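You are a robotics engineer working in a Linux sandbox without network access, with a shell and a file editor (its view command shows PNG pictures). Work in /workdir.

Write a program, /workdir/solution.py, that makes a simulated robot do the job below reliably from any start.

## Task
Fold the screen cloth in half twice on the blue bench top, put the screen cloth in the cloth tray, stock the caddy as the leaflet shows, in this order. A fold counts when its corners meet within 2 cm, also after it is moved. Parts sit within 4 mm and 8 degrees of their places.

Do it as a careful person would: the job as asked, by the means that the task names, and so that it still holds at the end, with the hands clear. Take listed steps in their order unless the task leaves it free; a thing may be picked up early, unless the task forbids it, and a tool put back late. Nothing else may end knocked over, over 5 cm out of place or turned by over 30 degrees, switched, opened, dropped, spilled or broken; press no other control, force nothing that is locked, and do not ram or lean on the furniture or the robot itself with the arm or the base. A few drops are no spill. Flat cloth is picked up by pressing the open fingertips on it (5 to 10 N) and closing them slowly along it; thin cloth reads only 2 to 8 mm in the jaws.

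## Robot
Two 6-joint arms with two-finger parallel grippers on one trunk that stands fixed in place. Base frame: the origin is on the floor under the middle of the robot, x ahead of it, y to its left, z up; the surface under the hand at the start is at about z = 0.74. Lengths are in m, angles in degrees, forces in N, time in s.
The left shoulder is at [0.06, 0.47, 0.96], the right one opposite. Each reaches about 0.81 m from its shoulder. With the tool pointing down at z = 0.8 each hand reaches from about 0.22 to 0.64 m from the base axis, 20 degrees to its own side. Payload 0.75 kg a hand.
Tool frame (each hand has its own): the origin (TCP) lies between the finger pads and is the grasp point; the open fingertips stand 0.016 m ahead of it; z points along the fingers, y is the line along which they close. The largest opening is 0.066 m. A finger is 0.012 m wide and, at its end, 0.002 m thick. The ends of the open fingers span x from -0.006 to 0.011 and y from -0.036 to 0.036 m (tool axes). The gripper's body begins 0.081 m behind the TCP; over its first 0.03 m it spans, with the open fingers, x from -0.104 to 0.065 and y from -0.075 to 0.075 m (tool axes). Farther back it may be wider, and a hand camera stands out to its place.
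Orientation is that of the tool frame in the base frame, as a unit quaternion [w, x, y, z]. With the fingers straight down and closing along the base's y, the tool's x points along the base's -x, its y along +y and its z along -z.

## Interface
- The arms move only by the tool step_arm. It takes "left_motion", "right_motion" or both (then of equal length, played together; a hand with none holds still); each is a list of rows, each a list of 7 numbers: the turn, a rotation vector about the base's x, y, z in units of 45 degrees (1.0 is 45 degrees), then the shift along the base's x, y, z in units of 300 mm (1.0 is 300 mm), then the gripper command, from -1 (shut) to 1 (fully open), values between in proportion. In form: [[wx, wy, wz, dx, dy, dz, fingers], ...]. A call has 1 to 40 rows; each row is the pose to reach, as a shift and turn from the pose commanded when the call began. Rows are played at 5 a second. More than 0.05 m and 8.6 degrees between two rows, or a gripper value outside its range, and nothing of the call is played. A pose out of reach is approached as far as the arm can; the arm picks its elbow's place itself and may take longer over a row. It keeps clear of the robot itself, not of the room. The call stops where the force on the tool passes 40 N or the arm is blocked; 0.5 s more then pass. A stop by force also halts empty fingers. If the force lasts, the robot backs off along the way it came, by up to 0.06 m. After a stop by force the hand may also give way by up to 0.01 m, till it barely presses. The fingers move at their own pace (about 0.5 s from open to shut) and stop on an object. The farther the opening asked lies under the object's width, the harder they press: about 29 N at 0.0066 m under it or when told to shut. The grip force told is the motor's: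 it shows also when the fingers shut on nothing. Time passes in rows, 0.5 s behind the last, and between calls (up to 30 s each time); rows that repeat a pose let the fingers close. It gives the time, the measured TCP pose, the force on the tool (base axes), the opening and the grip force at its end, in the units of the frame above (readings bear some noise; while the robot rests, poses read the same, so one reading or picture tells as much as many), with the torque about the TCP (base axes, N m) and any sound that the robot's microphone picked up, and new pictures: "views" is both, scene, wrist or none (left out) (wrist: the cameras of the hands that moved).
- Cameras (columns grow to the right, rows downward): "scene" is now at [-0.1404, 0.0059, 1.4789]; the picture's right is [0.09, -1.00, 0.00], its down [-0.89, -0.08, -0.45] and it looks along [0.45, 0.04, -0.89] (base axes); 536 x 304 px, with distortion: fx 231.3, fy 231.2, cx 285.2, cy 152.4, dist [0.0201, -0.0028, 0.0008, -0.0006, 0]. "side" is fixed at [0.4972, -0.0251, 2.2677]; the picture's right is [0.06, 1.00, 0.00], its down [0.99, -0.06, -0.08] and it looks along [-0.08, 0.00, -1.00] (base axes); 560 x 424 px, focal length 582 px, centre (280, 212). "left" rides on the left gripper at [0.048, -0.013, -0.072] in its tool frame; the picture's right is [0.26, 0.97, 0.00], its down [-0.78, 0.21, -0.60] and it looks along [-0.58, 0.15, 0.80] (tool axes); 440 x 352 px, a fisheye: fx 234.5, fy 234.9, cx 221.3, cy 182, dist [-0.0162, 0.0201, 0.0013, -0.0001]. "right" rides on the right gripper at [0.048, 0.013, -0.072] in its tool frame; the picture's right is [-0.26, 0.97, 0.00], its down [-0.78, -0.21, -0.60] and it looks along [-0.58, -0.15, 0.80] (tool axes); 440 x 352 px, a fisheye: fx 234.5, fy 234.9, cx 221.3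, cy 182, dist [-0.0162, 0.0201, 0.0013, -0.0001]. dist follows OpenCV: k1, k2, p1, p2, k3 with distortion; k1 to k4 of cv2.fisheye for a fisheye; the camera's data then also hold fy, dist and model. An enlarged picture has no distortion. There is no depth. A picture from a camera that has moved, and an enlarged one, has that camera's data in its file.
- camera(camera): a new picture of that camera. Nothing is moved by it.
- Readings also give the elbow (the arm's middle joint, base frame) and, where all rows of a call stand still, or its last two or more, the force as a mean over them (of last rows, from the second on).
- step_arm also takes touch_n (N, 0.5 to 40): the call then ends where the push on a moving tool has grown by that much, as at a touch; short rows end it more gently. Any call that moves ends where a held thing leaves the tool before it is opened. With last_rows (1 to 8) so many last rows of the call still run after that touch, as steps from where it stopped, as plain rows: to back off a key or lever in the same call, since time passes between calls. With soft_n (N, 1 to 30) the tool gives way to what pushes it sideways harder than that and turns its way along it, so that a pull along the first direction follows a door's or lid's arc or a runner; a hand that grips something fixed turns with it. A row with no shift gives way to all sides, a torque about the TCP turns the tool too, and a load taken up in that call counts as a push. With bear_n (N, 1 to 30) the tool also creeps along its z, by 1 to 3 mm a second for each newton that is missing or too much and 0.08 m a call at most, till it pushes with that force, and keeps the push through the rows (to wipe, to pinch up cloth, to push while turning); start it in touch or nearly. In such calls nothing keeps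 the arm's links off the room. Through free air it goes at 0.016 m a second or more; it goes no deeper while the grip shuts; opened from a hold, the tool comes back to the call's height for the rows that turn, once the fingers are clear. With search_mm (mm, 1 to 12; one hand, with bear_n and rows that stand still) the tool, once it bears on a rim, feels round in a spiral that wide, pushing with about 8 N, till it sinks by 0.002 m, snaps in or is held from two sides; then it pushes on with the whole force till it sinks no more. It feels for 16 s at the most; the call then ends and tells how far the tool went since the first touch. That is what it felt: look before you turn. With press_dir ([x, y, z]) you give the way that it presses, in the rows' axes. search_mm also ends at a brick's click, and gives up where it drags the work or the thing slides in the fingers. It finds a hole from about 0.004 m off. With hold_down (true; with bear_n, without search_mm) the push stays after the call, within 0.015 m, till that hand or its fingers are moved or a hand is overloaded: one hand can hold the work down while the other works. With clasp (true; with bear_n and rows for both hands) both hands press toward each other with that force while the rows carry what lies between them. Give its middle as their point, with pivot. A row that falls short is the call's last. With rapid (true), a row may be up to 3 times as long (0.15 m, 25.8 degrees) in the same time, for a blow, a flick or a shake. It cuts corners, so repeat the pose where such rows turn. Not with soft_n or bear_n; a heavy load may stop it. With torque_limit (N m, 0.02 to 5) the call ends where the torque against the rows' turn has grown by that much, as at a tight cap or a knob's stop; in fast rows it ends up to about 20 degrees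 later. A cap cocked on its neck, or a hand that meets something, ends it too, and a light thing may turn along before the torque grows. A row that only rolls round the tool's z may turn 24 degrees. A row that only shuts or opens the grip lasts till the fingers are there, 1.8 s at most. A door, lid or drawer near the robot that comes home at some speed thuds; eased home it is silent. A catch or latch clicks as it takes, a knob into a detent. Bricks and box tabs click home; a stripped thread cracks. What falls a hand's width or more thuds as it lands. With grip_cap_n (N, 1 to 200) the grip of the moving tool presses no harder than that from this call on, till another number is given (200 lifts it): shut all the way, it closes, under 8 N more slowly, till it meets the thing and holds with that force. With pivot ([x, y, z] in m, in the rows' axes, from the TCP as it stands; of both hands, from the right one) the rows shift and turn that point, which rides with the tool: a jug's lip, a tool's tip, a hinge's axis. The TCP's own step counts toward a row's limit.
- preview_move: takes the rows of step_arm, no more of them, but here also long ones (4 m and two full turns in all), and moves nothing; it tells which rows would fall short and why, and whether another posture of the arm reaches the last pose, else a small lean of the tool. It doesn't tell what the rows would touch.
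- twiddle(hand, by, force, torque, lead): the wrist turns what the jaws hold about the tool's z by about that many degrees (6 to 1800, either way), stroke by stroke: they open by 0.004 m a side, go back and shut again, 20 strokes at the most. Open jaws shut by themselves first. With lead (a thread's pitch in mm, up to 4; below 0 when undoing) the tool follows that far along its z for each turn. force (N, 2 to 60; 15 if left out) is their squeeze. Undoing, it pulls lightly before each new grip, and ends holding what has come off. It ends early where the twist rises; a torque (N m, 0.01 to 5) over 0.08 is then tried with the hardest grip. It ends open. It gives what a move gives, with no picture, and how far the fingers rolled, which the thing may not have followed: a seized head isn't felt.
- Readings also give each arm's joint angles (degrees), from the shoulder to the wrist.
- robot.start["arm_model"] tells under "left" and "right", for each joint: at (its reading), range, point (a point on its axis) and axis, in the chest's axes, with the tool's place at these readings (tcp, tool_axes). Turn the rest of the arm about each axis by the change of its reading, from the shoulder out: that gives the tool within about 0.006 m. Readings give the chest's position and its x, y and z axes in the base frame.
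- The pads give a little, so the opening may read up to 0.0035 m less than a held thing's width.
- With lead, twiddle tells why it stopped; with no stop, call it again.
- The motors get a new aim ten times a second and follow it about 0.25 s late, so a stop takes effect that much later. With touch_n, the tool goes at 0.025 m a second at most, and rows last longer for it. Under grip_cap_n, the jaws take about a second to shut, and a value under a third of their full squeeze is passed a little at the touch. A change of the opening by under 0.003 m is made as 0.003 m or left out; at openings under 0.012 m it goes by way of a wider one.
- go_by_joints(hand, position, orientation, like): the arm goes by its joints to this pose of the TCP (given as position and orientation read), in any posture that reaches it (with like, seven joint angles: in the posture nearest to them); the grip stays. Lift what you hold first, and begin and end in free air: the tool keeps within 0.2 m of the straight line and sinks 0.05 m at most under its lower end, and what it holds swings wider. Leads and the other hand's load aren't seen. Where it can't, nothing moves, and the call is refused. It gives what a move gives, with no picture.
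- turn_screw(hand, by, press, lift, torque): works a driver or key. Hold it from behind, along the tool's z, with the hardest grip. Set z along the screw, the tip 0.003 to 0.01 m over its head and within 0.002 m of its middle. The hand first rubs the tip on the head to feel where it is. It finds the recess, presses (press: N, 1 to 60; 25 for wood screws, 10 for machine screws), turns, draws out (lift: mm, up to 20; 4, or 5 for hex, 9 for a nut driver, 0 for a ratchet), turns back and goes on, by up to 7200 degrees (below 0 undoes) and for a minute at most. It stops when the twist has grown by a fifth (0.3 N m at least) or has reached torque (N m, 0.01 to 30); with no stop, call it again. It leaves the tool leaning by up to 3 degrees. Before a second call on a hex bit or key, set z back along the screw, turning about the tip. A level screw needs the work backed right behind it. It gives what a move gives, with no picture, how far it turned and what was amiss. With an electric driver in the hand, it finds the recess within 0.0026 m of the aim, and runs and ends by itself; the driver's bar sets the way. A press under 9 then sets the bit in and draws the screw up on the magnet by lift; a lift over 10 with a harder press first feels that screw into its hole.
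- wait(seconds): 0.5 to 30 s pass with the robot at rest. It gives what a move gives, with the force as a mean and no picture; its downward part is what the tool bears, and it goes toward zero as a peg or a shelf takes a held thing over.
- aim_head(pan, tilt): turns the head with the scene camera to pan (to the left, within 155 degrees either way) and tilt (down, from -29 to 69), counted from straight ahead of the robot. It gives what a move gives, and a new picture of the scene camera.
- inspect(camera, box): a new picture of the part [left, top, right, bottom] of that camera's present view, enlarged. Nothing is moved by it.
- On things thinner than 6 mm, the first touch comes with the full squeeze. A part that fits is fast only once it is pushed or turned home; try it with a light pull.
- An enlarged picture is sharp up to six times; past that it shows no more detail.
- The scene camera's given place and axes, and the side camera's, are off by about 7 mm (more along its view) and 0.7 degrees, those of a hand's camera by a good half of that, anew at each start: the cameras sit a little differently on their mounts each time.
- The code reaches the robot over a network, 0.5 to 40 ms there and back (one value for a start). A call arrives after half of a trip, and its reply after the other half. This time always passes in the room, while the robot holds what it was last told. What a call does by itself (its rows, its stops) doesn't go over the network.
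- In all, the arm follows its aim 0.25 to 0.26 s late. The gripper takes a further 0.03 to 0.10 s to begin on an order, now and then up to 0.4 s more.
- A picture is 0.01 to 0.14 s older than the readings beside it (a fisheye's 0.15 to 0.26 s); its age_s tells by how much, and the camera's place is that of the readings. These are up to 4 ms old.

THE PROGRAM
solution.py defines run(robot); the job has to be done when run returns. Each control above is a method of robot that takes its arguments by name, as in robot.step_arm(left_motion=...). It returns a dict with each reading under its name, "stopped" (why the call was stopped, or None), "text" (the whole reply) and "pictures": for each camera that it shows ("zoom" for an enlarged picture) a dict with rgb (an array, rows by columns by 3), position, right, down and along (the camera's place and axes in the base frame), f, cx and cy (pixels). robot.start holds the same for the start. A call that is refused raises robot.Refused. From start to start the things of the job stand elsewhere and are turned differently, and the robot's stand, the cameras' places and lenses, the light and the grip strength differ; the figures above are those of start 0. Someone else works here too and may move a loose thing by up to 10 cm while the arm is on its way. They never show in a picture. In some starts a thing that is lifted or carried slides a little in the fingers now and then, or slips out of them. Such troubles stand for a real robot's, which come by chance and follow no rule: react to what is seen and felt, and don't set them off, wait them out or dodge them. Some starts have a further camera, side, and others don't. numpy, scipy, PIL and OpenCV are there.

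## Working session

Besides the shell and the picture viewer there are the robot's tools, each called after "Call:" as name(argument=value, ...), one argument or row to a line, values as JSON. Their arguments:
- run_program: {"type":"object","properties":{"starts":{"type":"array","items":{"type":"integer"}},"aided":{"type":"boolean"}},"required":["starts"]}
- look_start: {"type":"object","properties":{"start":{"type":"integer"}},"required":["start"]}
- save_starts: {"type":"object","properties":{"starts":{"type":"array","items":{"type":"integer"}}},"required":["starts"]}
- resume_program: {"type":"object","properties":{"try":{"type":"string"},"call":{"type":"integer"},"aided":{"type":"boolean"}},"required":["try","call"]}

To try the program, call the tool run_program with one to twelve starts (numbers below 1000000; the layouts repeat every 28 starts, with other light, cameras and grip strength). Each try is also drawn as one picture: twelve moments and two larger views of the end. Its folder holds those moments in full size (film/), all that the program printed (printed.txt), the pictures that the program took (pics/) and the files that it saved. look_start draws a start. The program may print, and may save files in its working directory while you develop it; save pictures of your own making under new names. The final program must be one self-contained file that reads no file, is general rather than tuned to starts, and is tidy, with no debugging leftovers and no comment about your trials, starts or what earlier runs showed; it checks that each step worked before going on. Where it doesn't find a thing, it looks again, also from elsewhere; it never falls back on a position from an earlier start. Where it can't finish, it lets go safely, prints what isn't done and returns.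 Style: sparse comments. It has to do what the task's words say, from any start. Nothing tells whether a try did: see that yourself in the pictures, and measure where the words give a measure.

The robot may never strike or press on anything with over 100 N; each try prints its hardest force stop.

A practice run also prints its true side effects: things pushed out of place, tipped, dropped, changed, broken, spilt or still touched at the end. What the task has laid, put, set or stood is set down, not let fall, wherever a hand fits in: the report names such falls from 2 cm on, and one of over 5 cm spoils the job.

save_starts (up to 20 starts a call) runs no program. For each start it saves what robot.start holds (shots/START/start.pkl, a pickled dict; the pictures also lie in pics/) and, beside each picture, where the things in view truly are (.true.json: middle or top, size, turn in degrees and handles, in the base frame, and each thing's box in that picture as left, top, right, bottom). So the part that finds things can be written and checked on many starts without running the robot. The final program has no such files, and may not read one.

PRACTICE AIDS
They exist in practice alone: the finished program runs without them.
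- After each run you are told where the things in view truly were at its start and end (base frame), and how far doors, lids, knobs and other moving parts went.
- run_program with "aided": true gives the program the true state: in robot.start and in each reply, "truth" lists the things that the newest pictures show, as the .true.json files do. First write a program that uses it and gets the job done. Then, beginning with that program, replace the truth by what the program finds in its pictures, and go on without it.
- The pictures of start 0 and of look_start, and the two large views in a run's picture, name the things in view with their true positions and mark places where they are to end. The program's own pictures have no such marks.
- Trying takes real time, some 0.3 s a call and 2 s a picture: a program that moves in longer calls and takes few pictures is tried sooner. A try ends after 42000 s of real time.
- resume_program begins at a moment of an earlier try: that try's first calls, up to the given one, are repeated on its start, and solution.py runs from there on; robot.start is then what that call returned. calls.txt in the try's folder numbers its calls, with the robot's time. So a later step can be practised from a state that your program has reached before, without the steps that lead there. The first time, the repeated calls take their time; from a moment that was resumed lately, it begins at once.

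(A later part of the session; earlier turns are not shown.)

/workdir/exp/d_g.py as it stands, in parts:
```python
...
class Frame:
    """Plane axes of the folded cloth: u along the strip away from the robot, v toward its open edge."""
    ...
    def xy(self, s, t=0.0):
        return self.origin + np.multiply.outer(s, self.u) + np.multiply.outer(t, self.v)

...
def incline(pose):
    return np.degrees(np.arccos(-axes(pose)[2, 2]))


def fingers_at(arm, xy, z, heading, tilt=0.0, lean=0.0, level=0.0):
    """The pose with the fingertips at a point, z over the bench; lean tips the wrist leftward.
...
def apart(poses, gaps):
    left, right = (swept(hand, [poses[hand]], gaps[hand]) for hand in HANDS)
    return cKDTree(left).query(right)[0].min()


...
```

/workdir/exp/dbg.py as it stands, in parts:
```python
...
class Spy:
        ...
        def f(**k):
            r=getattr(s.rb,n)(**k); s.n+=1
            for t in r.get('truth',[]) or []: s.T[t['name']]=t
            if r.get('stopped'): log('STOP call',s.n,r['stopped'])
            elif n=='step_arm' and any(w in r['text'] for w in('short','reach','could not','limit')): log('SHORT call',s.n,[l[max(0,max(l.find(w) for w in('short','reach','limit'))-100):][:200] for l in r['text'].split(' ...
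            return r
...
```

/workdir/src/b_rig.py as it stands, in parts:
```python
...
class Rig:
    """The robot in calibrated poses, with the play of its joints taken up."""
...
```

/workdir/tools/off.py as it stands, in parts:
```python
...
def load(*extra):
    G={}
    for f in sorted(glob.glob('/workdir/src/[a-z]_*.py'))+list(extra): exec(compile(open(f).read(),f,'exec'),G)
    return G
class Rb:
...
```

```bash
cd /workdir && cat exp/d_cloth.py exp/d_two.py exp/d_f.py
```

```text
HALF = CLOTH_SIDE / 2
EASY_REACH = 0.582


def fingers_at(arm, xy, z, heading, lean=0.0, tilt=0.0):
    """The pose with the fingertips at a point, tilted no more than the reach asks; lean tips the wrist leftward."""
    for tilt in np.arange(tilt, 41, 2.5):
        R = turn(at(toward(heading) * -np.radians(lean), 0)) @ axes([0, 0, 0, heading, tilt, 0])
        pose = pose_of(at(xy, z + 0.005 * np.sin(np.radians(tilt))) - R @ [PAD_X, 0, TIP], R)
        if arm.stretch(pose) < EASY_REACH:
            break
    return pose


class Frame:
    """Plane axes of the folded cloth: u along the strip toward the tray, v toward its closed edge."""

    def __init__(self, origin, angle):
        self.origin, self.angle = np.array(origin[:2], float), angle
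        self.u = toward(angle)
        self.v = left_of(self.u)

    def xy(self, s, t=0.0):
        return self.origin + np.multiply.outer(s, self.u) + np.multiply.outer(t, self.v)

    def local(self, xy):
        return spun(np.asarray(xy)[..., :2] - self.origin, -self.angle)


def hanging(rig, middle, z, angle, span=CLOTH_SIDE - 0.036):
    """Both hands at the ends of the cloth's middle line."""
    return {hand: fingers_at(rig.arms[hand], middle + toward(angle) * side * span / 2, z, angle + 90 + 90 * side)
            for hand, side in zip(HANDS, (1, -1))}


LAYING = np.array([[-0.105, 0.175], [-0.100, 0.150], [-0.075, 0.125], [0.0, 0.065], [0.050, 0.028], [0.075, 0.014]])


def left_at(rig, frame, s, t, z, lean=0.0):
    return fingers_at(rig.arms["left"], frame.xy(s, t), z, frame.angle - 90, lean, 5.0)


def strip_merit(rig, frame, solids, edge):
    """The least clearance of cloth and hands for the folds at this place, less a toll for long reaches."""
    outline = frame.xy(*block([-HALF, -0.08, 0], [HALF, 0.075, 0], 0.02)[:, :2].T)
    room = [clearance(at(outline, CLOTH_Z), solids) + 0.005, outline[:, 0].min() - edge + 0.02]
    if min(room) < 0.005:
        return min(room) - 1
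    lays = [hanging(rig, frame.xy(0, t), BENCH + z, frame.angle) for t, z in LAYING[[0, 3, 5]]]
    steps = [("left", 0.064, [left_at(rig, frame, s, t, BENCH, lean) for s, t, lean in (
        (0.027 - HALF, 0, -2), (HALF - 0.016, -0.04, 2), (HALF - 0.026, 0, 4))]),
        ("left", 0.03, [left_at(rig, frame, HALF - s, 0, BENCH + z, 25) for s, z in ((0.06, 0.018), (0.03, 0.04))])]
    steps += [(hand, 0.05, [lay[hand] for lay in lays]) for hand in HANDS]
    toll = 0
    for hand, gap, poses in steps:
        room.append(clearance(swept(hand, poses, gap), solids))
        toll += max(0, max(pose[4] for pose in poses) - 12) ** 2 * 3e-5 + max(0, max(map(rig.arms[hand].stretch, poses)) - EASY_REACH)
    return min(*room, 0.03) - toll


def plan_strip(rig, near, solids, edge):
    def merit(place):
        return strip_merit(rig, Frame(place[:2], place[2]), solids, edge)
    places = block([0.32, near[1] - 0.09, 0], [0.5, near[1] + 0.09, 0], 0.03)
    found = [max((place + [0, 0, angle] for place in places), key=merit) for angle in (30, 42, 54, 66, 78)]
    for step in (0.015, 0.008, 0.004):
        changes = block([-1] * 3, [1] * 3, 1) * [step, step, 400 * step]
        found = [max(place + changes, key=merit) for place in found]
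    best = max(found, key=merit)
    return Frame(best[:2], best[2]), merit(best)


def touch_down(rig, poses, gap, force):
    rig.arrive({hand: raised(pose, 0.009) for hand, pose in poses.items()}, dict.fromkeys(poses, gap))
    log("  miss", *[1000 * (tip_of(pose) - tip_of(rig.pose(hand))) for hand, pose in poses.items()])
    return rig.press(poses, force)


def rake(rig, way, gap, to=0.0, lead=0.0, roll=0.0, rows=8, cap=20):
    """Closes the left hand so that its rear finger strokes along way while the other stays."""
    steps = []
    for part in np.r_[np.arange(1, rows + 1) / rows, 1, 1]:
        tip = at(-left_of(way), 0) * roll * part
        shift = at(way * ((gap - to) / 2 * part + lead * min(1, 3 * part)), 0) + np.cross(np.radians(tip), TIP * UP)
        steps.append([*tip, *shift, gap + (to - gap) * part])
    return rig.push({"left": steps}, grip_cap_n=cap)


def tip_of(pose):
    return pose[:3] + axes(pose) @ [PAD_X, 0, TIP]


def follow(rig, stops, span, **options):
    poses = [hanging(rig, *stop, span) for stop in stops]
    return rig.move({hand: [pose[hand] for pose in poses] for hand in HANDS}, **options)


def pinch(rig, poses, gap, force, spy=lambda tag: 0):
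    """Presses the fingertips on the cloth and closes them, one hand after the other."""
    touch_down(rig, poses, gap, force)
    spy("touch")
    for hand in poses:
        for rows in (6, 1, 1):
            if not rig.grip({hand: 0.0}, rows=rows, rest=2, grip_cap_n=20)["stopped"]:
                break
            rig.press({hand: poses[hand]}, force - 3)


def pinch_line(rig, left, right, gap=0.04, force=7, slack=0.01, spy=lambda tag: 0):
    """Pinches the cloth 18 mm inside both points and lifts it a little; gives the middle, angle and span to carry it by."""
    middle, angle, span = (left + right) / 2, bearing(left - right), norm(left - right) - 0.036
    pinch(rig, hanging(rig, middle, CLOTH_Z, angle, span), gap, force, spy)
    spy("shut")
    span = norm(tip_of(rig.pose("left")) - tip_of(rig.pose("right"))) - slack
    slacken(rig, angle, slack)
    return middle, angle, span


def slacken(rig, angle, slack):
    rig.push({hand: [[0, 0, 0, *toward(angle) * side * slack / 2 * k, z, 0] for k, z in ((0.6, 0.005), (1, 0.012), (1, 0.02))]
              for hand, side in zip(HANDS, (-1, 1))})


def put_back(rig, middle, angle, span, gap):
    follow(rig, [(middle, BENCH + 0.006, angle)], span, pace=0.008)
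    rig.grip(dict.fromkeys(HANDS, gap), rows=4, grip_cap_n=200)
    follow(rig, [(middle, BENCH + 0.06, angle)], span)


def first_fold(rig, left, right, frame, way=1, slack=0.01, taut=True, spy=lambda tag: 0, **how):
    laying = LAYING * [way, 1]
    middle, angle, span = pinch_line(rig, left, right, slack=slack, spy=spy, **how)
    if min(map(rig.gap, HANDS)) < 0.001:
        return put_back(rig, middle, angle, span, 0.04)
    follow(rig, [(middle, BENCH + z, angle) for z in (0.04, 0.1, 0.175)], span, pace=0.015)
    gaps = [rig.gap(hand) for hand in HANDS]
    over = frame.xy(0, laying[0, 0])
    follow(rig, [(middle + (over - middle) * k, BENCH + 0.175, angle + (frame.angle - angle) * k)
                 for k in np.linspace(0.2, 1, 5)], span, pace=0.02, rest=4)
    spy("hang")
    follow(rig, [(frame.xy(0, t), BENCH + z, frame.angle) for t, z in laying[1:-1]], span, pace=0.012, rest=0)
    span += slack * taut
    follow(rig, [(frame.xy(0, laying[-1, 0]), BENCH + laying[-1, 1], frame.angle)], span, pace=0.008)
    rig.grip(dict.fromkeys(HANDS, 0.05), rows=3, grip_cap_n=200)
    follow(rig, [(frame.xy(0, laying[-1, 0]), BENCH + z, frame.angle) for z in (0.06, 0.16)], span)
    return gaps


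def spread_out(rig, left, right, frame):
    """Lifts the cloth by two points 3 cm inside one edge and lays it flat round the frame's origin."""
    for gap, force in ((0.04, 5), (0.036, 7), (0.042, 5), (0.038, 8)):
        middle, angle, span = pinch_line(rig, left, right, gap, force)
        log("P", gap, force, [rig.gap(hand) for hand in HANDS])
        if all(0.001 < rig.gap(hand) < 0.0033 for hand in HANDS):
            break
        put_back(rig, middle, angle, span, gap)
    else:
        return None
    over = frame.xy(0, HALF)
    follow(rig, [(middle + (over - middle) * k, BENCH + z, angle + (frame.angle - angle) * k)
                 for k, z in ((0, 0.04), (0.3, 0.15), (0.7, 0.26), (1, 0.30))], span, pace=0.02, rest=6)
    gaps = [rig.gap(hand) for hand in HANDS]
    follow(rig, [(frame.xy(0, t), BENCH + z, frame.angle)
                 for t, z in ((HALF + 0.01, 0.27), (0.13, 0.24), (0, 0.125), (-0.095, 0.035), (-0.115, 0.014))], span, pace=0.015)
    rig.grip(dict.fromkeys(HANDS, 0.03), rows=3, grip_cap_n=200)
    follow(rig, [(frame.xy(0, t), BENCH + z, frame.angle) for t, z in ((-0.125, 0.03), (-0.11, 0.08), (-0.06, 0.16))], span, pace=0.015)
    return gaps


def draw_top(rig, frame, s, t, by, gap=0.05, force=5):
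    """Draws the top layer along u with one finger, while the other stands on the bench beyond s."""
    touch_down(rig, {"left": left_at(rig, frame, s + 0.016 - gap / 2, t, CLOTH_Z + 0.002, 2.5)}, gap, force)
    rake(rig, frame.u, gap, gap - by, 0.003, 0.5, 4, 200)
    rig.move({"left": raised(rig.pose("left"), 0.04)}, pace=0.012)


def take_end(rig, frame, s, t, side, roll=2, ramp=2, lead=0.010, force=4, off=0.005, gap=0.064):
    """Gathers all layers at the end s; side is 1 at the end toward u and -1 at the other."""
    pose = left_at(rig, frame, s + side * (off - gap / 2), t, CLOTH_Z + 0.001, side * roll)
    rig.move({"left": raised(pose, 0.08)}, {"left": gap})
    touch_down(rig, {"left": pose}, gap, force)
    if not rake(rig, -side * frame.u, gap, 0.0, lead, ramp):
        rig.grip({"left": 0.0}, rest=2)
    rig.push({"left": [[0, 0, 0, 0, 0, z, 0] for z in (0.004, 0.008, 0.012, 0.012)]})
    if rig.gap("left") > 0.0072:
        g = rig.gap("left")
        rig.grip({"left": 0.0}, rest=3, grip_cap_n=200)
        log("T squeeze", g, rig.gap("left"), rig.reading["left_grip_force"])
    return frame.local(rig.pose("left")[:3] + axes(rig.pose("left")) @ [PAD_X, 0, TIP])


def turn_over(rig, frame, held, goal, lean=25, peak=0.105, low=0.018):
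    (s0, t0), (s1, t1) = held, goal

    def at_(s, z, share):
        return left_at(rig, frame, s, np.interp(s, [s0, s1 - 0.05], [t0, t1]), BENCH + z, lean * share)
    rig.move({"left": [at_(s0 + 0.01, 0.035, 0), at_(s0 + 0.045, 0.075, 0.2), at_((s0 + s1) / 2, peak, 0.5)]}, pace=0.015)
    gap = rig.gap("left")
    rig.move({"left": [at_(s1 - 0.05, 0.075, 0.8), at_(s1 - 0.015, low + 0.017, 1), at_(s1, low, 1)]}, pace=0.012)
    rig.move({"left": at_(s1 + 0.006, low + 0.008, 1)}, {"left": 0.03}, pace=0.003, grip_cap_n=200)
    rig.move({"left": [at_(s1 + 0.03, 0.04, 1), at_(s1 + 0.06, 0.09, 1)]}, pace=0.008)
    return gap


def carry_over(rig, frame, held, goal, height=0.075):
    """Draws the packet from held, in frame, to the origin of the frame goal."""
    start, floor = frame.xy(*held), BENCH + 0.005
    stops = [(start + frame.u * 0.01, BENCH + 0.04, 0), (start + (goal.origin - start) * 0.2, BENCH + height, 0.4),
             (goal.xy(-0.1), BENCH + height, 1), (goal.xy(-0.03), floor + 0.04, 1), (goal.origin, floor + 0.016, 1)]
    rig.move({"left": [left_at(rig, Frame(xy, frame.angle + (goal.angle - frame.angle) * k), 0, 0, z)
                       for xy, z, k in stops]}, pace=0.012)
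    gap = rig.gap("left")
    rig.grip({"left": 0.03}, rows=4, rest=2, grip_cap_n=200)
    rig.move({"left": raised(rig.pose("left"), 0.1)}, pace=0.015)
    return gap




def hang_strip(rig, frame, held, goal):
    start = frame.xy(*held)
    stops = [(start - frame.u * 0.01, 0.05, 0), (start + (goal.xy(0.005) - start) * 0.5, 0.17, 0.5), (goal.xy(0.005), 0.305, 1)]
    rig.move({"left": [left_at(rig, Frame(xy, frame.angle + (goal.angle - frame.angle) * k), 0, 0, BENCH + z)
                       for xy, z, k in stops]}, pace=0.015, rest=10)


def lay_half(rig, goal, length, over=0.0, lead=0.02):
    """Lays the free half of the hanging strip from the origin of goal on, against u."""
    laid = HALF + over
    rig.move({"left": [left_at(rig, goal, s, 0, BENCH + z) for s, z in (
        (0.005, length + 0.012), (-0.015, length - 0.002), (-0.03 - lead, length - 0.03), (-laid - lead, length - laid + 0.005))]},
        pace=0.012, rest=2)


def lay_back(rig, frame, s, t, low=0.012, opening=0.064):
    """Brings the held end back to s over the lower half and lets the gathered end unroll."""
    here = frame.local(tip_of(rig.pose("left")))
    rig.move({"left": [left_at(rig, frame, s + ds, t + (here[1] - t) * k, BENCH + z) for ds, z, k in (
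        (-0.075, 0.095, 0.5), (-0.035, 0.07, 0), (-0.012, 0.04, 0), (0, low, 0))]}, pace=0.012, rest=2)
    shot(rig, "held", frame.xy(s - 0.02, t), 0.11)
    unroll(rig, frame.u, opening)


def unroll(rig, way, opening):
    rig.push({"left": [[0, 0, 0, *way * opening / 2 * k, 0, opening * k] for k in np.r_[np.arange(1, 9) / 8, 1, 1]]}, grip_cap_n=200)
    rig.move({"left": raised(rig.pose("left"), 0.08)}, pace=0.015)


ABREAST = 0.118
SPLAY = 29


def fingers_at(arm, xy, z, heading, lean=0.0, tilt=0.0, level=False):
    """The pose with the fingertips at a point, inclined no more than the reach asks.

    lean tips the wrist leftward; with level, the reach may not put one fingertip over the other.
    """
    inward = -toward(heading if level else arm.outward(xy))
    given = turn(at(toward(heading) * -np.radians(lean), 0)) @ axes([0, 0, 0, heading, tilt, 0])
    for more in np.arange(0, 46 - tilt, 1.5):
        R = turn(at(left_of(inward) * np.radians(more), 0)) @ given
        tcp = at(xy, z + 0.005 * abs(R[2, 0])) - R @ [PAD_X, 0, TIP]
        if norm(tcp - R[:, 2] * arm.hand_length - arm.shoulder) < EASY_REACH:
            break
    return pose_of(tcp, R)


def incline(pose):
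    return np.degrees(np.arccos(-axes(pose)[2, 2]))


def hanging(rig, middle, z, angle, span=CLOTH_SIDE - 0.036):
    """Both hands at the ends of the cloth's middle line."""
    return {hand: fingers_at(rig.arms[hand], middle + toward(angle) * side * span / 2, z, angle + 90 + 90 * side, level=z < BENCH + 0.01)
            for hand, side in zip(HANDS, (1, -1))}


def abreast(rig, frame, s, t, z, span=ABREAST, lean=0.0):
    """Both hands across the strip, splayed to clear each other; lean tips the wrists along u."""
    return {hand: fingers_at(rig.arms[hand], frame.xy(s, t + side * span / 2), z, frame.angle - 90 * side, lean * side, SPLAY,
                             z < BENCH + 0.01)
            for hand, side in zip(HANDS, (1, -1))}


def merit_of(rig, outline, steps, solids, edge):
    """The least clearance of cloth and hands, less a toll for long reaches."""
    room = [clearance(at(outline, CLOTH_Z), solids) + 0.005, outline[:, 0].min() - edge + 0.005]
    if min(room) < 0.005:
        return min(room) - 1
    toll = 0
    for gap, free, stations in steps():
        for hand in stations[0]:
            poses = [station[hand] for station in stations]
            room.append(clearance(swept(hand, poses, gap), solids))
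            toll += max(0, max(map(incline, poses)) - free) ** 2 * 3e-5
            toll += max(0, max(map(rig.arms[hand].stretch, poses)) - EASY_REACH)
    return min(*room, 0.03) - toll


def strip_merit(rig, frame, solids, edge):
    outline = frame.xy(*block([-HALF - 0.008, -0.08, 0], [HALF, 0.075, 0], 0.02)[:, :2].T)
    return merit_of(rig, outline, lambda: [
        (0.05, 12, [hanging(rig, frame.xy(0, t), BENCH + z, frame.angle) for t, z in LAYING[[0, 3, 5]]]),
        (0.064, SPLAY, [abreast(rig, frame, s - HALF, 0, BENCH) for s in (0.027, 0.04)])], solids, edge)


def packet_merit(rig, frame, solids, edge):
    outline = frame.xy(*block([-0.012, -0.085, 0], [HALF + 0.02, 0.085, 0], 0.02)[:, :2].T)
    return merit_of(rig, outline, lambda: [
        (0.05, SPLAY, [abreast(rig, frame, s, 0, BENCH + z) for s, z in ((0, 0.295), (0.17, 0.11), (0.03, 0.01))]),
        (0.064, 12, [{"left": left_at(rig, frame, s, 0, BENCH)} for s in (0.027, 0.06)])], solids, edge)


def best_frame(merit, low, high, angles):
    def value(place):
        return merit(Frame(place[:2], place[2]))
    places = block([*low, 0], [*high, 0], 0.03)
    found = [max((place + [0, 0, angle] for place in places), key=value) for angle in angles]
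    for step in (0.015, 0.008, 0.004):
        changes = block([-1] * 3, [1] * 3, 1) * [step, step, 400 * step]
        found = [max(place + changes, key=value) for place in found]
    best = max(found, key=value)
    return Frame(best[:2], best[2]), value(best)


def plan_two(rig, near, solids, edge):
    return (best_frame(lambda f: strip_merit(rig, f, solids, edge), [0.34, near[1] - 0.06], [0.5, near[1] + 0.09], (18, 30, 42, 54)),
            best_frame(lambda f: packet_merit(rig, f, solids, edge) - 1e-4 * f.angle, [0.24, near[1] - 0.09], [0.36, near[1] + 0.06], (-30, -12, 6)))


def rake(rig, hands, way, gap, to=0.0, lead=0.0, roll=0.0, rows=8, cap=20):
    """Closes the hands so that the rear finger strokes along way while the other stays."""
    steps = []
    for part in np.r_[np.arange(1, rows + 1) / rows, 1, 1]:
        tip = at(-left_of(way), 0) * roll * part
        shift = at(way * ((gap - to) / 2 * part + lead * min(1, 3 * part)), 0) + np.cross(np.radians(tip), TIP * UP)
        steps.append([*tip, *shift, gap + (to - gap) * part])
    return rig.push(dict.fromkeys(hands, steps), grip_cap_n=cap)


def together(rig, stations, gaps=None, **options):
    return rig.move({hand: [station[hand] for station in stations] for hand in stations[0]}, gaps, **options)


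def take_across(rig, frame, s, t, roll=2.5, ramp=2, lead=0.008, force=5, off=0.006, gap=0.064):
    """Both hands gather the two layers at the strip's near end s; gives where they hold it."""
    poses = abreast(rig, frame, s - off + gap / 2, t, CLOTH_Z + 0.001, lean=-roll)
    together(rig, [abreast(rig, frame, s + gap / 2, t, BENCH + z, span) for z, span in ((0.16, 0.24), (0.07, 0.14))], dict.fromkeys(HANDS, gap))
    touch_down(rig, poses, gap, force)
    shot(rig, "touch", frame.xy(s + 0.03, t), 0.11)
    if not rake(rig, HANDS, frame.u, gap, 0.0, lead, ramp):
        rig.grip(dict.fromkeys(HANDS, 0.0), rest=2)
    log("T shut", [rig.gap(hand) for hand in HANDS])
    slacken(rig, frame.angle + 90, 0.006)
    left, right = (frame.local(tip_of(rig.pose(hand))) for hand in HANDS)
    return (left + right) / 2, norm(left - right)


def between(a, b, share):
    return Frame(a.origin + (b.origin - a.origin) * share, a.angle + (b.angle - a.angle) * share)


def apart(poses, gaps):
    left, right = (swept(hand, [poses[hand]], gaps[hand]) for hand in HANDS)
    return cKDTree(left).query(right)[0].min()


def reaching(arm, xy, z, heading, least=0.0, lean=0.0, tilt=0.0):
    """The pose with the fingertips at a point, inclined toward the shoulder as far as the reach asks."""
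    inward = -toward(arm.outward(xy))
    given = turn(at(toward(heading) * -np.radians(lean), 0)) @ axes([0, 0, 0, heading, tilt, 0])
    for more in np.arange(least, 56, 1.5):
        R = turn(at(left_of(inward) * np.radians(more), 0)) @ given
        tcp = at(xy, z + 0.005 * abs(R[2, 0])) - R @ [PAD_X, 0, TIP]
        if norm(tcp - R[:, 2] * arm.hand_length - arm.shoulder) < EASY_REACH:
            break
    return pose_of(tcp, R)


def hanging(rig, middle, z, angle, span=CLOTH_SIDE - 0.036):
    """Both hands at the ends of the cloth's middle line."""
    place = (lambda *a: fingers_at(*a, level=True)) if z < BENCH + 0.01 else reaching
    return {hand: place(rig.arms[hand], middle + toward(angle) * side * span / 2, z, angle + 90 + 90 * side)
            for hand, side in zip(HANDS, (1, -1))}


LAYING = np.array([[0.105, 0.175], [0.100, 0.150], [0.075, 0.125], [0.0, 0.065], [-0.050, 0.028], [-0.075, 0.014]])


def closed_corner(rig, frame, s, t, z):
    return reaching(rig.arms["right"], frame.xy(s, t), BENCH + z, frame.angle, 24)


def open_corner(rig, frame, s, t, z, lean=0.0, splay=20):
    return fingers_at(rig.arms["left"], frame.xy(s, t), BENCH + z, frame.angle - 90, lean, splay, z < 0.01)


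def strip_merit(rig, frame, solids, edge):
    outline = frame.xy(*block([-HALF, -0.08, 0], [HALF, 0.08, 0], 0.02)[:, :2].T)
    return merit_of(rig, outline, lambda: [
        (0.04, 15, [hanging(rig, frame.xy(0, t), BENCH + z, frame.angle) for t, z in LAYING[[0, 3, 5]]]),
        (0.02, 26, [{"right": closed_corner(rig, frame, s, -0.07, z)} for s, z in ((-0.132, 0.014), (0.08, 0.07), (0.125, 0.02))]),
        (0.064, 22, [{"left": open_corner(rig, frame, s, 0.05, 0)} for s in (-0.123, -0.1)]),
        (0.03, 40, [{"left": open_corner(rig, frame, 0.12, 0.05, 0.02, 10)}])], solids, edge)


def plan_strip(rig, near, solids, edge):
    return best_frame(lambda f: strip_merit(rig, f, solids, edge), [0.36, near[1] - 0.09], [0.5, near[1] + 0.03], (0, 15, 30))


def first_fold(rig, left, right, frame, slack=0.01, watch=lambda tag: 0, **how):
    middle, angle, span = pinch_line(rig, left, right, slack=slack, **how)
    if min(map(rig.gap, HANDS)) < 0.001:
        return put_back(rig, middle, angle, span, 0.04)
    follow(rig, [(middle, BENCH + z, angle) for z in (0.04, 0.1, 0.175)], span, pace=0.015)
    gaps = [rig.gap(hand) for hand in HANDS]
    watch('up')
    over = frame.xy(0, LAYING[0, 0])
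    follow(rig, [(middle + (over - middle) * k, BENCH + 0.175, angle + (frame.angle - angle) * k)
                 for k in np.linspace(0.125, 1, 8)], span, pace=0.02, rest=6)
    watch('turned')
    follow(rig, [(frame.xy(0, t), BENCH + z, frame.angle) for t, z in LAYING[1:-1]], span, pace=0.012, rest=0)
    t, z = LAYING[-1]
    span += slack
    rig.move({"left": hanging(rig, frame.xy(0, t), BENCH + z, frame.angle, span)["left"],
              "right": closed_corner(rig, frame, -span / 2, t, z)}, pace=0.008)
    watch('laid')
    rig.grip({"left": 0.05}, rows=3, grip_cap_n=200)
    rig.move({"left": [raised(rig.pose("left"), 0.05), hanging(rig, frame.xy(-0.03, 0.1), BENCH + 0.15, frame.angle, span)["left"]]})
    return gaps


def far_end(rig, frame, s, t, z):
    """The left hand on the closed edge, tilted along it before it leans."""
    arm, xy = rig.arms["left"], frame.xy(s, t)
    for tilt in np.arange(0, 19, 1.5):
        pose = reaching(arm, xy, BENCH + z, frame.angle + 180, tilt=-tilt)
        if incline(pose) < tilt + 0.1:
            break
    return pose


LAYING = np.array([[0.125, 0.175], [0.120, 0.150], [0.095, 0.125], [0.02, 0.065], [-0.035, 0.032], [-0.072, 0.014]])


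def laying(rig, frame, t, z, span=CLOTH_SIDE - 0.036):
    return {"left": far_end(rig, frame, span / 2, t, z), "right": closed_corner(rig, frame, -span / 2, t, z, 24 * (z < 0.04))}


def closed_corner(rig, frame, s, t, z, least=24):
    return reaching(rig.arms["right"], frame.xy(s, t), BENCH + z, frame.angle, least)


def strip_merit(rig, frame, solids, edge):
    outline = frame.xy(*block([-HALF, -0.085, 0], [HALF, 0.11, 0], 0.02)[:, :2].T)
    return merit_of(rig, outline, lambda: [
        (0.04, 16, [{"left": far_end(rig, frame, 0.132, *LAYING[4])}]),
        (0.01, 28, [{"right": closed_corner(rig, frame, s, t, z)} for s, t, z in (
            (-0.132, 0.125, 0.15), (-0.132, -0.072, 0.014), (0.05, -0.072, 0.06), (0.1, -0.072, 0.02))]),
        (0.064, 22, [{"left": open_corner(rig, frame, s, 0.04, 0)} for s in (-0.123, -0.1, 0.13)])], solids, edge)


def plan_strip(rig, near, solids, edge):
    return best_frame(lambda f: strip_merit(rig, f, solids, edge), [0.36, near[1] - 0.09], [0.5, near[1] + 0.03], (5, 20, 35))


def first_fold(rig, left, right, frame, slack=0.01, watch=lambda tag: 0, **how):
    middle, angle, span = pinch_line(rig, left, right, slack=slack, **how)
    if min(map(rig.gap, HANDS)) < 0.001:
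        return put_back(rig, middle, angle, span, 0.04)
    follow(rig, [(middle, BENCH + z, angle) for z in (0.04, 0.1, 0.175)], span, pace=0.015)
    gaps = [rig.gap(hand) for hand in HANDS]
    over = frame.xy(0, LAYING[0, 0])
    follow(rig, [(middle + (over - middle) * k, BENCH + 0.175, angle + (frame.angle - angle) * k)
                 for k in np.linspace(0.125, 0.875, 7)], span, pace=0.02, rest=0)
    together(rig, [laying(rig, frame, *LAYING[0], span)], pace=0.02, rest=6)
    together(rig, [laying(rig, frame, t, z, span) for t, z in LAYING[1:-1]], pace=0.012)
    watch("laid")
    rig.grip({"left": 0.012}, grip_cap_n=200)
    t, z = LAYING[-1]
    span += slack
    rig.move({"left": far_end(rig, frame, span / 2, t - 0.015, z + 0.004), "right": closed_corner(rig, frame, -span / 2, t, z)},
             {"left": 0.03}, pace=0.008)
    rig.move({"left": [raised(rig.pose("left"), 0.05), far_end(rig, frame, 0.1, 0.1, 0.15)]})
    return gaps


def close_by(rig, way, gap, shift, roll=0.0, lead=0.0, cap=20):
    steps = []
    for part in np.r_[np.linspace(0.1, 1, 10), 1, 1]:
        tip = at(-left_of(way), 0) * roll * part
        steps.append([*tip, *(at(way * (shift * part + lead * min(1, 3 * part)), 0) + np.cross(np.radians(tip), TIP * UP)), gap * (1 - part)])
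    if not rig.push({"left": steps}, grip_cap_n=cap):
        rig.grip({"left": 0.0}, rest=2)
```

```bash
cd /workdir && cat exp/dbg.py exp/tru.py exp/com0.py exp/com1.py exp/e31.py tools/ru.sh tools/mk.sh tools/pl4.py tools/off.py tools/tab2.py
```

```text
import os,time,pickle
np.set_printoptions(precision=4,suppress=True,linewidth=200)
_LOG=open('log.txt','w',buffering=1)
def log(*a): print(*a,file=_LOG)
START=int(os.getcwd().split('start')[-1].split('_')[0]); K=START//28
class Spy:
    def __init__(s,rb): s.rb=rb; s.start=rb.start; s.Refused=rb.Refused; s.T={t['name']:t for t in rb.start.get('truth',[])}; s.T0=dict(s.T); s.n=0
    def __getattr__(s,n):
        def f(**k):
            r=getattr(s.rb,n)(**k); s.n+=1
            for t in r.get('truth',[]) or []: s.T[t['name']]=t
            if r.get('stopped'): log('STOP call',s.n,r['stopped'])
            elif n=='step_arm' and any(w in r['text'] for w in('short','reach','could not','limit')): log('SHORT call',s.n,[l[max(0,max(l.find(w) for w in('short','reach','limit'))-100):][:200] for l in r['text'].split('\n') if any(w in l for w in('short','reach','could not','limit'))][0][-200:])
            return r
        return f
def st(rig,tag,*hs):
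    for h in hs or HANDS: log(tag,'#',rig.robot.n,h,rig.pose(h).round(3),'gap',rig.gap(h),'F',rig.reading[h+'_force'],rig.reading[h+'_grip_force'])
def tc(rig): return np.array(rig.robot.T['screen cloth']['own_corners'])

_push=Rig.push
def _p(self,steps,**k):
    r=_push(self,steps,**k)
    for h,p in steps.items():
        if np.size(p)==7: log('  step',h,'%.1f got %.1f roll %.1f'%(p[5]*1000,(self.pose(h)[2]-0.74)*1000,self.pose(h)[5]),self.reading[h+'_force'])
    return r
Rig.push=_p
def true_solids(T,D=0):
    P={'solvent bottle':[(75,19),(93,10),(106,5)],'screen spray':[(80,16),(93,11),(108,7)],'air blower':[(52,22),(66,17),(108,7)]}
    S=[Solid(np.array(t['centre'][:2])+D,0.74+z/1000,radius=r/1000) for n,t in T.items() if n.split()[-1] in('bottle','spray','tube','blower','brush','torch','tub') for z,r in P.get(n,[(t['size'][2]*1000,t['size'][0]*500)])]
    t=T['cleaning caddy']; S.append(Solid(np.array(t['centre'][:2])+D,0.769,t['size'][:2],0,t['yaw']))
    b=np.array(T['blue bench top']['top'][:2]); t=T.get('cloth tray inside',{'top':b+[-.15,.335],'yaw':0})
    S.append(Solid(np.array(t['top'][:2])+D,0.765,(.22,.22),0,t['yaw']))
    return S+[TRUNK], b[0]-0.345
PARK={'left':np.array([0.35,0.52,1.04,0,0,0]),'right':np.array([0.32,-0.6,1.04,0,0,0])}
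def box(c,r,z=0.74): return at(np.asarray(c)[:2]+np.array([[r,r],[r,-r],[-r,r],[-r,-r]]),z)
def corners_now(rig,scene):
    rig.calibration.place(scene); return quad_corners(*rim_on_bench(scene,*cloth_rim(scene)))
def tip_pose(xy,z,heading,tilt=0,lean=(0,0)):
    R=turn([*np.radians(lean),0])@axes([0,0,0,heading,tilt,0]); return pose_of(at(xy,z+0.005*abs(np.sin(np.radians(tilt))))-R@[PAD_X,0,TIP],R)
def prepare(rig):
    rig.move(PARK,{h:FULL_GAP for h in HANDS},pace=0.04); rig.aim_head(0,50)
    c=np.array(rig.robot.T0['screen cloth']['centre'][:2]); scene=rig.zoom(box(c,0.19)); keep(rig,'a',scene)
    for h,s in(('right',-1),('left',1)):
        a=rig.arms[h]; V=[]
        for i,(dx,dy,z,tw,tilt,roll) in enumerate(((-0.01,0.19,0.92,-10,0,0),(-0.12,0.16,0.99,-25,10,8),(-0.13,0.1,0.91,30,0,-8),(-0.19,-0.04,0.96,-15,12,0))):
            xy=np.array([max(0.27,c[0]+dx),c[1]+s*dy]); d=xy-a.shoulder[:2]; xy=a.shoulder[:2]+unit(d)*min(norm(d),0.55)
            rig.move({h:np.array([*xy,z,bearing(c-xy)+s*tw,tilt,s*roll])},rest=3,pace=0.04); V.append(rig.wrist(h)); keep(rig,h+str(i),V[-1])
        rig.calibration.add_tips(V[-1],*find_tips(V))
        log(h,[match_rim(rig,v,scene) for v in V]); rig.move({h:[raised(rig.pose(h),0.06),PARK[h]]},pace=0.04)
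    C=corners_now(rig,scene); T=tc(rig)[:,:2]
    log('corner err',np.array([C[norm(C-t).argmin()]-t for t in T]).ravel()*1000)
    return scene,np.array([C[norm(C-t).argmin()] for t in T])
def shot(rig,tag,c,r,z=0.75):
    v=rig.zoom(box(c,r,z)); cv2.imwrite('s_%s.png'%tag,v.rgb[...,::-1].astype(np.uint8)); return v
def wshot(rig,tag,h):
    v=rig.wrist(h); cv2.imwrite('s_%s.png'%tag,v.rgb[...,::-1].astype(np.uint8)); return v


KEEP={}
def state(rig,f,tag,D):
    t=rig.robot.T['screen cloth']; Q=np.array(t['own_corners']); L=np.c_[f.local(Q[:,:2]+D),Q[:,2]-0.741]*1000; R=(L-L[0]*[1,1,0])
    m=1000*norm(Q[:,None]-Q).max(); log('R',dict(tag=tag,L=L.round().astype(int).tolist(),top=t['top_z'],open=t['lies_open']))
    return L/1000, ' '.join('(%.0f %.0f %.0f)'%tuple(r) for r in R[[3,2,1]])+' max %.0f top %.0f'%(m,t['top_z']*1000-740)
def keep(rig,tag,v,**k):
    cv2.imwrite('s_%s.png'%tag,v.rgb[...,::-1].astype(np.uint8)); d=dict(v.__dict__); d['rgb']=v.rgb.astype(np.uint8)
    KEEP[tag]=dict(view=d,truth=dict(rig.robot.T),**k); pickle.dump(KEEP,open('keep.pkl','wb'))
def aside(rig):
    p=rig.pose('left'); rig.move({'left':[np.r_[p[:2],max(p[2],0.88),p[3:]],np.r_[PARK['left'][:3],p[3]*0.5,0,0]]},pace=0.04)


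def begin(robot):
    rig=Rig(Spy(robot)); scene,C=prepare(rig); T0=tc(rig)[:,:2]
    follow(rig,[(C.mean(0),BENCH+0.16,bearing(C[0]+C[3]-C[1]-C[2]))],0.3,rest=3)
    for h in HANDS: v=rig.wrist(h); keep(rig,h+'h',v); log(h,match_rim(rig,v,scene))
    C=corners_now(rig,scene); C=np.array([C[norm(C-t).argmin()] for t in T0]); D=(C-T0).mean(0)
    return rig,C,D
def close_up(rig,tag,xy,heading,z=0.10,back=0.11,r=0.035,**k):
    rig.move({'left':fingers_at(rig.arms['left'],xy-toward(heading)*back,BENCH+z,heading)},{'left':FULL_GAP},rest=3)
    v=rig.wrist('left'); keep(rig,tag+'w',v,**k); px=v.pixel(box(xy,r,0.745)); half=v.size/2*np.clip((np.ptp(px,axis=0)/v.size).max(),1/6,1)
    m=np.clip((px.min(0)+px.max(0))/2,half,v.size-half); keep(rig,tag+'z',rig.wrist('left',np.r_[m-half,m+half]),**k)
def done(rig): rig.aim_head(150,-25)
mm=lambda a:' '.join('(%s)'%' '.join('%.0f'%(1000*v) for v in r) for r in a)
def park(rig):
    rig.move({h:[rig.pose(h)+[0,0.03*s,0.06,0,0,0],rig.pose(h)+[0,0.12*s,0.14,0,0,0],PARK[h]] for h,s in zip(HANDS,(1,-1))},pace=0.04)
def tips(rig,tag,h='left'):
    v=rig.wrist(h); p,R=v.tool; px=v.pixel(p+np.array([[x,y,z] for x in(0,0.02) for y in(-.04,.04) for z in(-.012,.02)])@R.T); half=v.size/2*np.clip((np.ptp(px,axis=0)/v.size).max(),1/6,1)
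    m=np.clip((px.min(0)+px.max(0))/2,half,v.size-half); z=rig.wrist(h,np.r_[m-half,m+half]); cv2.imwrite('s_%s.png'%tag,z.rgb[...,::-1].astype(np.uint8))
def strip(robot,watch=False):
    rig,C,D=begin(robot); S,edge=true_solids(rig.robot.T,D); F=Frame(C.mean(0),bearing(C[0]+C[3]-C[1]-C[2]))
    f,m=plan_strip(rig,C.mean(0),S,edge); log('T plan',f.origin.round(2),round(f.angle),round(m*1000))
    def look(tag,r=0.17,s=0,I=[3,0,1,2],z=0.75):
        keep(rig,tag,rig.zoom(box(f.xy(s),r,z)),D=D,f=(f.origin,f.angle),I=I); t=rig.robot.T['screen cloth']; Q=tc(rig)[I]; L=np.c_[f.local(Q[:,:2]+D),Q[:,2]-0.741]; R=(L-L[0]*[1,1,0])
        return L,mm(R[1:])+' max %.0f top %.0f'%(1000*norm(Q[:,None]-Q).max(),t['top_z']*1000-740)
    def w(tag):
        if watch: L,_=look(tag,0.2,0,z=0.8); log('W',tag,mm(L),[rig.gap(h) for h in HANDS]); wshot(rig,'w'+tag,'left')
    for k in range(2):
        g=first_fold(rig,(C[0]+C[3])/2-F.v*0.003,(C[1]+C[2])/2-F.v*0.003,f,gap=0.04,force=8,watch=w)
        if g: break
        log('T missed'); rig.scene(); C=tc(rig)[:,:2]+D
    L,_=look('c'); log('T f1',mm([L[1]-L[0],L[2]-L[3]]),mm(L[[0,3],:2]))
    return rig,f,look,L,S,D
def run(robot):
    rng=np.random.default_rng(START+31); ch=lambda *a:a[rng.integers(len(a))]
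    rig,f,look,L,S,D=strip(robot,False); gap=0.066
    if np.abs(np.r_[L[2]-L[3],L[1]-L[0]]).max()>0.025: return park(rig)
    R0=f.local(tip_of(rig.pose('right'))); rig.move({'left':open_corner(rig,f,-0.07,0.15,0.16)},{'left':gap})
    end=L[2:,0].min(); side=L[2:,1].min(); t0=side-0.018; mode=ch((1.8,0.024,0,0),(1.8,0.033,1,0.004))
    pose=open_corner(rig,f,end-0.005+gap/2,t0,0.002,-mode[0],16); rig.move({'left':open_corner(rig,f,end+0.03,t0+0.02,0.06,0,16)})
    touch_down(rig,{'left':pose},gap,6); close_by(rig,f.u,gap,*mode[1:]); p1=f.local(tip_of(rig.pose('left')))
    def both(s,z,ds=0,dt=0): return {'left':open_corner(rig,f,s+ds,t0-0.003+dt,z,0,16),'right':closed_corner(rig,f,s,R0[1]+0.002+dt,z)}
    together(rig,[both(-0.115,0.03,p1[0]+0.115)],pace=0.01); tips(rig,'k4'); L1,_=look('l',0.1,-0.1); log('T take',mode[1],rig.gap('left'),mm([L1[3]-L1[2]]))
    if norm(L1[3]-L1[2])>0.02: return park(rig)
    far=(L[0,0]+L[1,0])/2; dt=(L[0,1]+L[1,1])/2-L[2:,1].mean(); e=far-0.06; er=far-0.05; low=ch(0.009,0.012); how=ch('sweep','sweep','pull')
    together(rig,[both(-0.07,0.07,0.01),both(-0.01,0.085,0,dt/2),both(er-0.045,0.065,e-er,dt),both(er-0.015,0.035,e-er,dt),both(er,0.016,e-er,dt)],pace=0.012,rest=2)
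    L2,txt=look('n',0.11,0.075); log('T  held',txt)
    rig.grip({'right':0.03},rows=2,grip_cap_n=200); rig.move({'right':[closed_corner(rig,f,er+0.012,R0[1]+dt-0.01,0.03),closed_corner(rig,f,er-0.02,R0[1]-0.04,0.12),PARK['right']]},pace=0.02)
    P=lambda s,z,t=t0+dt:open_corner(rig,f,s,t,z,0,10)
    if how=='sweep':
        rig.move({'left':P(e+0.003,low)},pace=0.004); rig.move({'left':P(e+0.018,low)},{'left':0.03},pace=0.004,grip_cap_n=200); tips(rig,'k5'); rig.move({'left':P(e+0.078,low)},pace=0.006)
    else:
        rig.grip({'left':0.016},grip_cap_n=200); tips(rig,'k5'); rig.move({'left':P(e+0.07,low+0.003)},pace=0.006)
    z=tip_of(rig.pose('left'))[2]-BENCH; tips(rig,'k6'); rig.move({'left':[P(e+0.08,0.06),P(e+0.04,0.14,0.2)]}); L,txt=look('g',0.11,0.075); log('T f2',how,low,'%.0f'%(z*1000),txt)
    if rig.robot.T['screen cloth']['top_z']>0.7585:
        for t in(-0.03,):
            Q=lambda s,z:reaching(rig.arms['left'],f.xy(s,t0+dt+t-0.03),BENCH+z,f.angle,0) 
            Q=lambda s,z:fingers_at(rig.arms['left'],f.xy(s,t0+dt+t-0.03),BENCH+z,f.angle,level=True)
            rig.move({'left':Q(far-0.085,0.08)},{'left':0.064}); rig.arrive({'left':Q(far-0.085,0.012)}); rig.move({'left':Q(far+0.005,0.012)},pace=0.006); inc=incline(rig.pose('left')); z=tip_of(rig.pose('left'))[2]-BENCH
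            rig.move({'left':[Q(far,0.06),P(e+0.04,0.14,0.2)]}); L,txt=look('h',0.11,0.075); log('T again %.0f %.0f'%(inc,z*1000),txt)
    if np.ptp(L[:,:2],axis=0).max()>0.03: return
    g=Frame(f.origin,f.angle+90); Lg=g.local(f.xy(*L[:,:2].T)); tray=S[-2]; inset=ch(0.045,0.07); edge=Lg[:,0].max(); t=Lg[:,1].mean()+inset; mode=ch((4,0.024,0,0),(4,0.033,2,0.005))
    pose=left_at(rig,g,edge+0.005-gap/2,t,CLOTH_Z+0.002,mode[0]); rig.move({'left':raised(pose,0.08)},{'left':gap}); touch_down(rig,{'left':pose},gap,6); tips(rig,'k7'); close_by(rig,-g.u,gap,*mode[1:])
    rig.push({"left": [[0, 0, 0, 0, 0, z, 0] for z in (0.004, 0.008, 0.012, 0.012)]}); tips(rig,'k8'); held=g.local(tip_of(rig.pose('left'))); g0=rig.gap('left')
    goal=Frame(tray.centre+[0.075-inset,0.03],90); g1=carry_over(rig,g,held,goal); f.__init__(tray.centre,0)
    rig.move({'left':PARK['left']+[0,0.15,0,0,0,0]}); L,txt=look('j',0.13); log('T tray',inset,mode[1],g0,g1,txt,mm([L[0]]))
#!/bin/sh
for d in /workdir/runs/$1_*; do echo ${d##*start}; grep -E "^($2) " $d/log.txt | sed "s/'//g; s/  */ /g; s/, / /g; s/: /=/g; s/np.float64//g; s/\.\([] ]\)/\1/g" | cut -c1-${3:-170}; done
#!/bin/sh
cd /workdir; cat src/[abc]*_*.py exp/dbg.py "$@" > solution.py; python3 tools/lint.py
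from off import *
import numpy as np
G=load('/workdir/exp/d_g.py','/workdir/exp/tru.py'); G['FLIPPED']=bool(int(sys.argv[1])); globals().update(G)
for n in range(28):
    T=truth(n); rig=Rig(Rb(n)); S,edge=true_solids(T); f,m=plan_strip(rig,T['screen cloth']['centre'],S,edge)
    ap=min(apart({'left':open_corner(rig,f,s,.047,z),'right':closed_corner(rig,f,r,-.06,zr)},{'left':g,'right':.003}) for s,z,r,zr,g in((-.12,0,-.132,.014,.066),(-.09,0,-.132,.014,.003),(0,.08,0,.08,.003),(.085,.016,.095,.016,.003)))
    print('%2d %.2f %.2f %2.0f m %3.0f'%(n,*f.origin,f.angle,m*1000),strip_merit(rig,f,S,edge,True),'ap %.0f'%(ap*1000),flush=True)
import sys,pickle,glob,time; sys.path.insert(0,'/workdir/tools')
from tab2 import truth
def load(*extra):
    G={}
    for f in sorted(glob.glob('/workdir/src/[a-z]_*.py'))+list(extra): exec(compile(open(f).read(),f,'exec'),G)
    return G
class Rb:
    def __init__(s,n): s.start=pickle.load(open(f'/workdir/shots/{n}/start.pkl','rb'))
def views(G,run,start):
    K=pickle.load(open(f'/workdir/runs/{run}_start{start}/keep.pkl','rb'))
    for k in K.values():
        v=G['View'].__new__(G['View']); v.__dict__.update(k['view']); v.rgb=v.rgb.astype('float32'); k['view']=v
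    return K
import json,glob,numpy as np
np.set_printoptions(precision=2,suppress=True,linewidth=200)
def truth(s):
    T={}
    for f in glob.glob(f'/workdir/shots/{s}/pics/*.true.json'):
        d=json.load(open(f)); d=d if isinstance(d,list) else d.get('things',d.get('truth'))
        for t in d: T[t['name']]=t
    return T
if __name__=='__main__':
  for s in range(28):
    T=truth(s); C=np.array(T['screen cloth']['own_corners'])[:,:2]; c=C.mean(0)
    L=(C[0]+C[3])/2; R=(C[1]+C[2])/2; e=(R-L)/np.linalg.norm(R-L); L=L+e*.016; R=R-e*.016
    P=[(np.linalg.norm(np.array(t['centre'][:2])-R),n) for n,t in T.items() if n.split()[-1] in('bottle','spray','tube','blower','brush','torch','tub')]
    b=T['blue bench top']; bc=b.get('centre',b.get('top')); g=lambda n:(lambda t:t.get('centre',t.get('top',[0,0])))(T.get(n,{})); tr=g('cloth tray inside'); ca=g('cleaning caddy')
    ymax=max(t['centre'][1] for n,t in T.items() if n.split()[-1] in('bottle','spray','tube','blower','brush','torch','tub'))
    print(s,'c',c,'yaw %3.0f'%(np.degrees(np.arctan2(e[1],e[0]))+90),'reach L %.2f R %.2f'%(np.linalg.norm(L-[.06,.47]),np.linalg.norm(R-[.06,-.47])),'part %.3f'%min(P)[0],'ymax %.2f'%ymax,'edge %.2f'%(bc[0]-.345),'tray',np.array(tr[:2]),'caddy',np.array(ca[:2]))
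```

```bash
cd /workdir && cat > /tmp/ap.py <<'E'
import sys; sys.path.insert(0,'/workdir/tools')
from off import *
import numpy as np
G=load('/workdir/exp/d_g.py','/workdir/exp/tru.py'); globals().update(G)
rig=Rig(Rb(3)); f=Frame([.42,.06],15)
for sp,ln,tl in((16,24,0),(16,30,0),(16,24,15),(16,24,25),(20,24,15),(20,28,0),(22,26,0),(25,24,0),(12,28,20)):
    o=[]
    for s,z,r,zr,g in((-.12,0,-.132,.014,.066),(-.09,0,-.132,.014,.003),(-.1,.03,-.115,.03,.003),(0,.08,0,.08,.003),(.085,.016,.095,.016,.003)):
        L=fingers_at(rig.arms['left'],f.xy(s,.044),z,f.angle-90,sp,0,15); R=fingers_at(rig.arms['right'],f.xy(r,-.061),zr,f.angle,tl,-ln)
        o.append('%.0f(%.0f %.0f)'%(1000*apart({'left':L,'right':R},{'left':g,'right':.003}),incline(L),incline(R)))
    print(sp,ln,tl,*o)
E
python3 /tmp/ap.py; ls runs/038_start*/ | head -60 | tr '\n' ' '
```

```text
16 24 0 4(16 24) 5(16 24) 11(16 24) 11(16 24) 22(16 38)
16 30 0 12(16 30) 12(16 30) 14(16 30) 14(16 30) 29(16 42)
16 24 15 9(16 28) 14(16 28) 6(16 28) 8(16 28) 8(16 32)
16 24 25 11(16 34) 32(16 34) 4(16 34) 9(16 34) 3(16 34)
20 24 15 10(20 28) 15(20 28) 14(20 28) 15(20 28) 18(20 32)
20 28 0 16(20 28) 17(20 28) 22(20 28) 22(20 28) 39(20 41)
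22 26 0 17(22 26) 18(22 26) 25(22 26) 25(22 26) 41(22 40)
25 24 0 22(25 24) 22(25 24) 30(25 24) 30(25 24) 47(25 38)
12 28 20 7(12 34) 21(12 34) 7(12 34) 5(12 34) 4(12 34)
runs/038_start29/: calls.txt film film.png keep.pkl log.txt pics printed.txt s_a.png s_c.png s_g.png s_h.png s_j.png s_k4.png s_k5.png s_k6.png s_k7.png s_k8.png s_l.png s_left0.png s_left1.png s_left2.png s_left3.png s_lefth.png s_n.png s_right0.png s_right1.png s_right2.png s_right3.png s_righth.png solution.py  runs/038_start31/: calls.txt film film.png keep.pkl log.txt pics printed.txt s_a.png s_c.png s_k4.png s_l.png s_left0.png s_left1.png s_left2.png s_left3.png s_lefth.png s_right0.png s_right1.png s_right2.png s_right3.png s_righth.png solution.py  runs/038_start35/: calls.txt film film.png 
```

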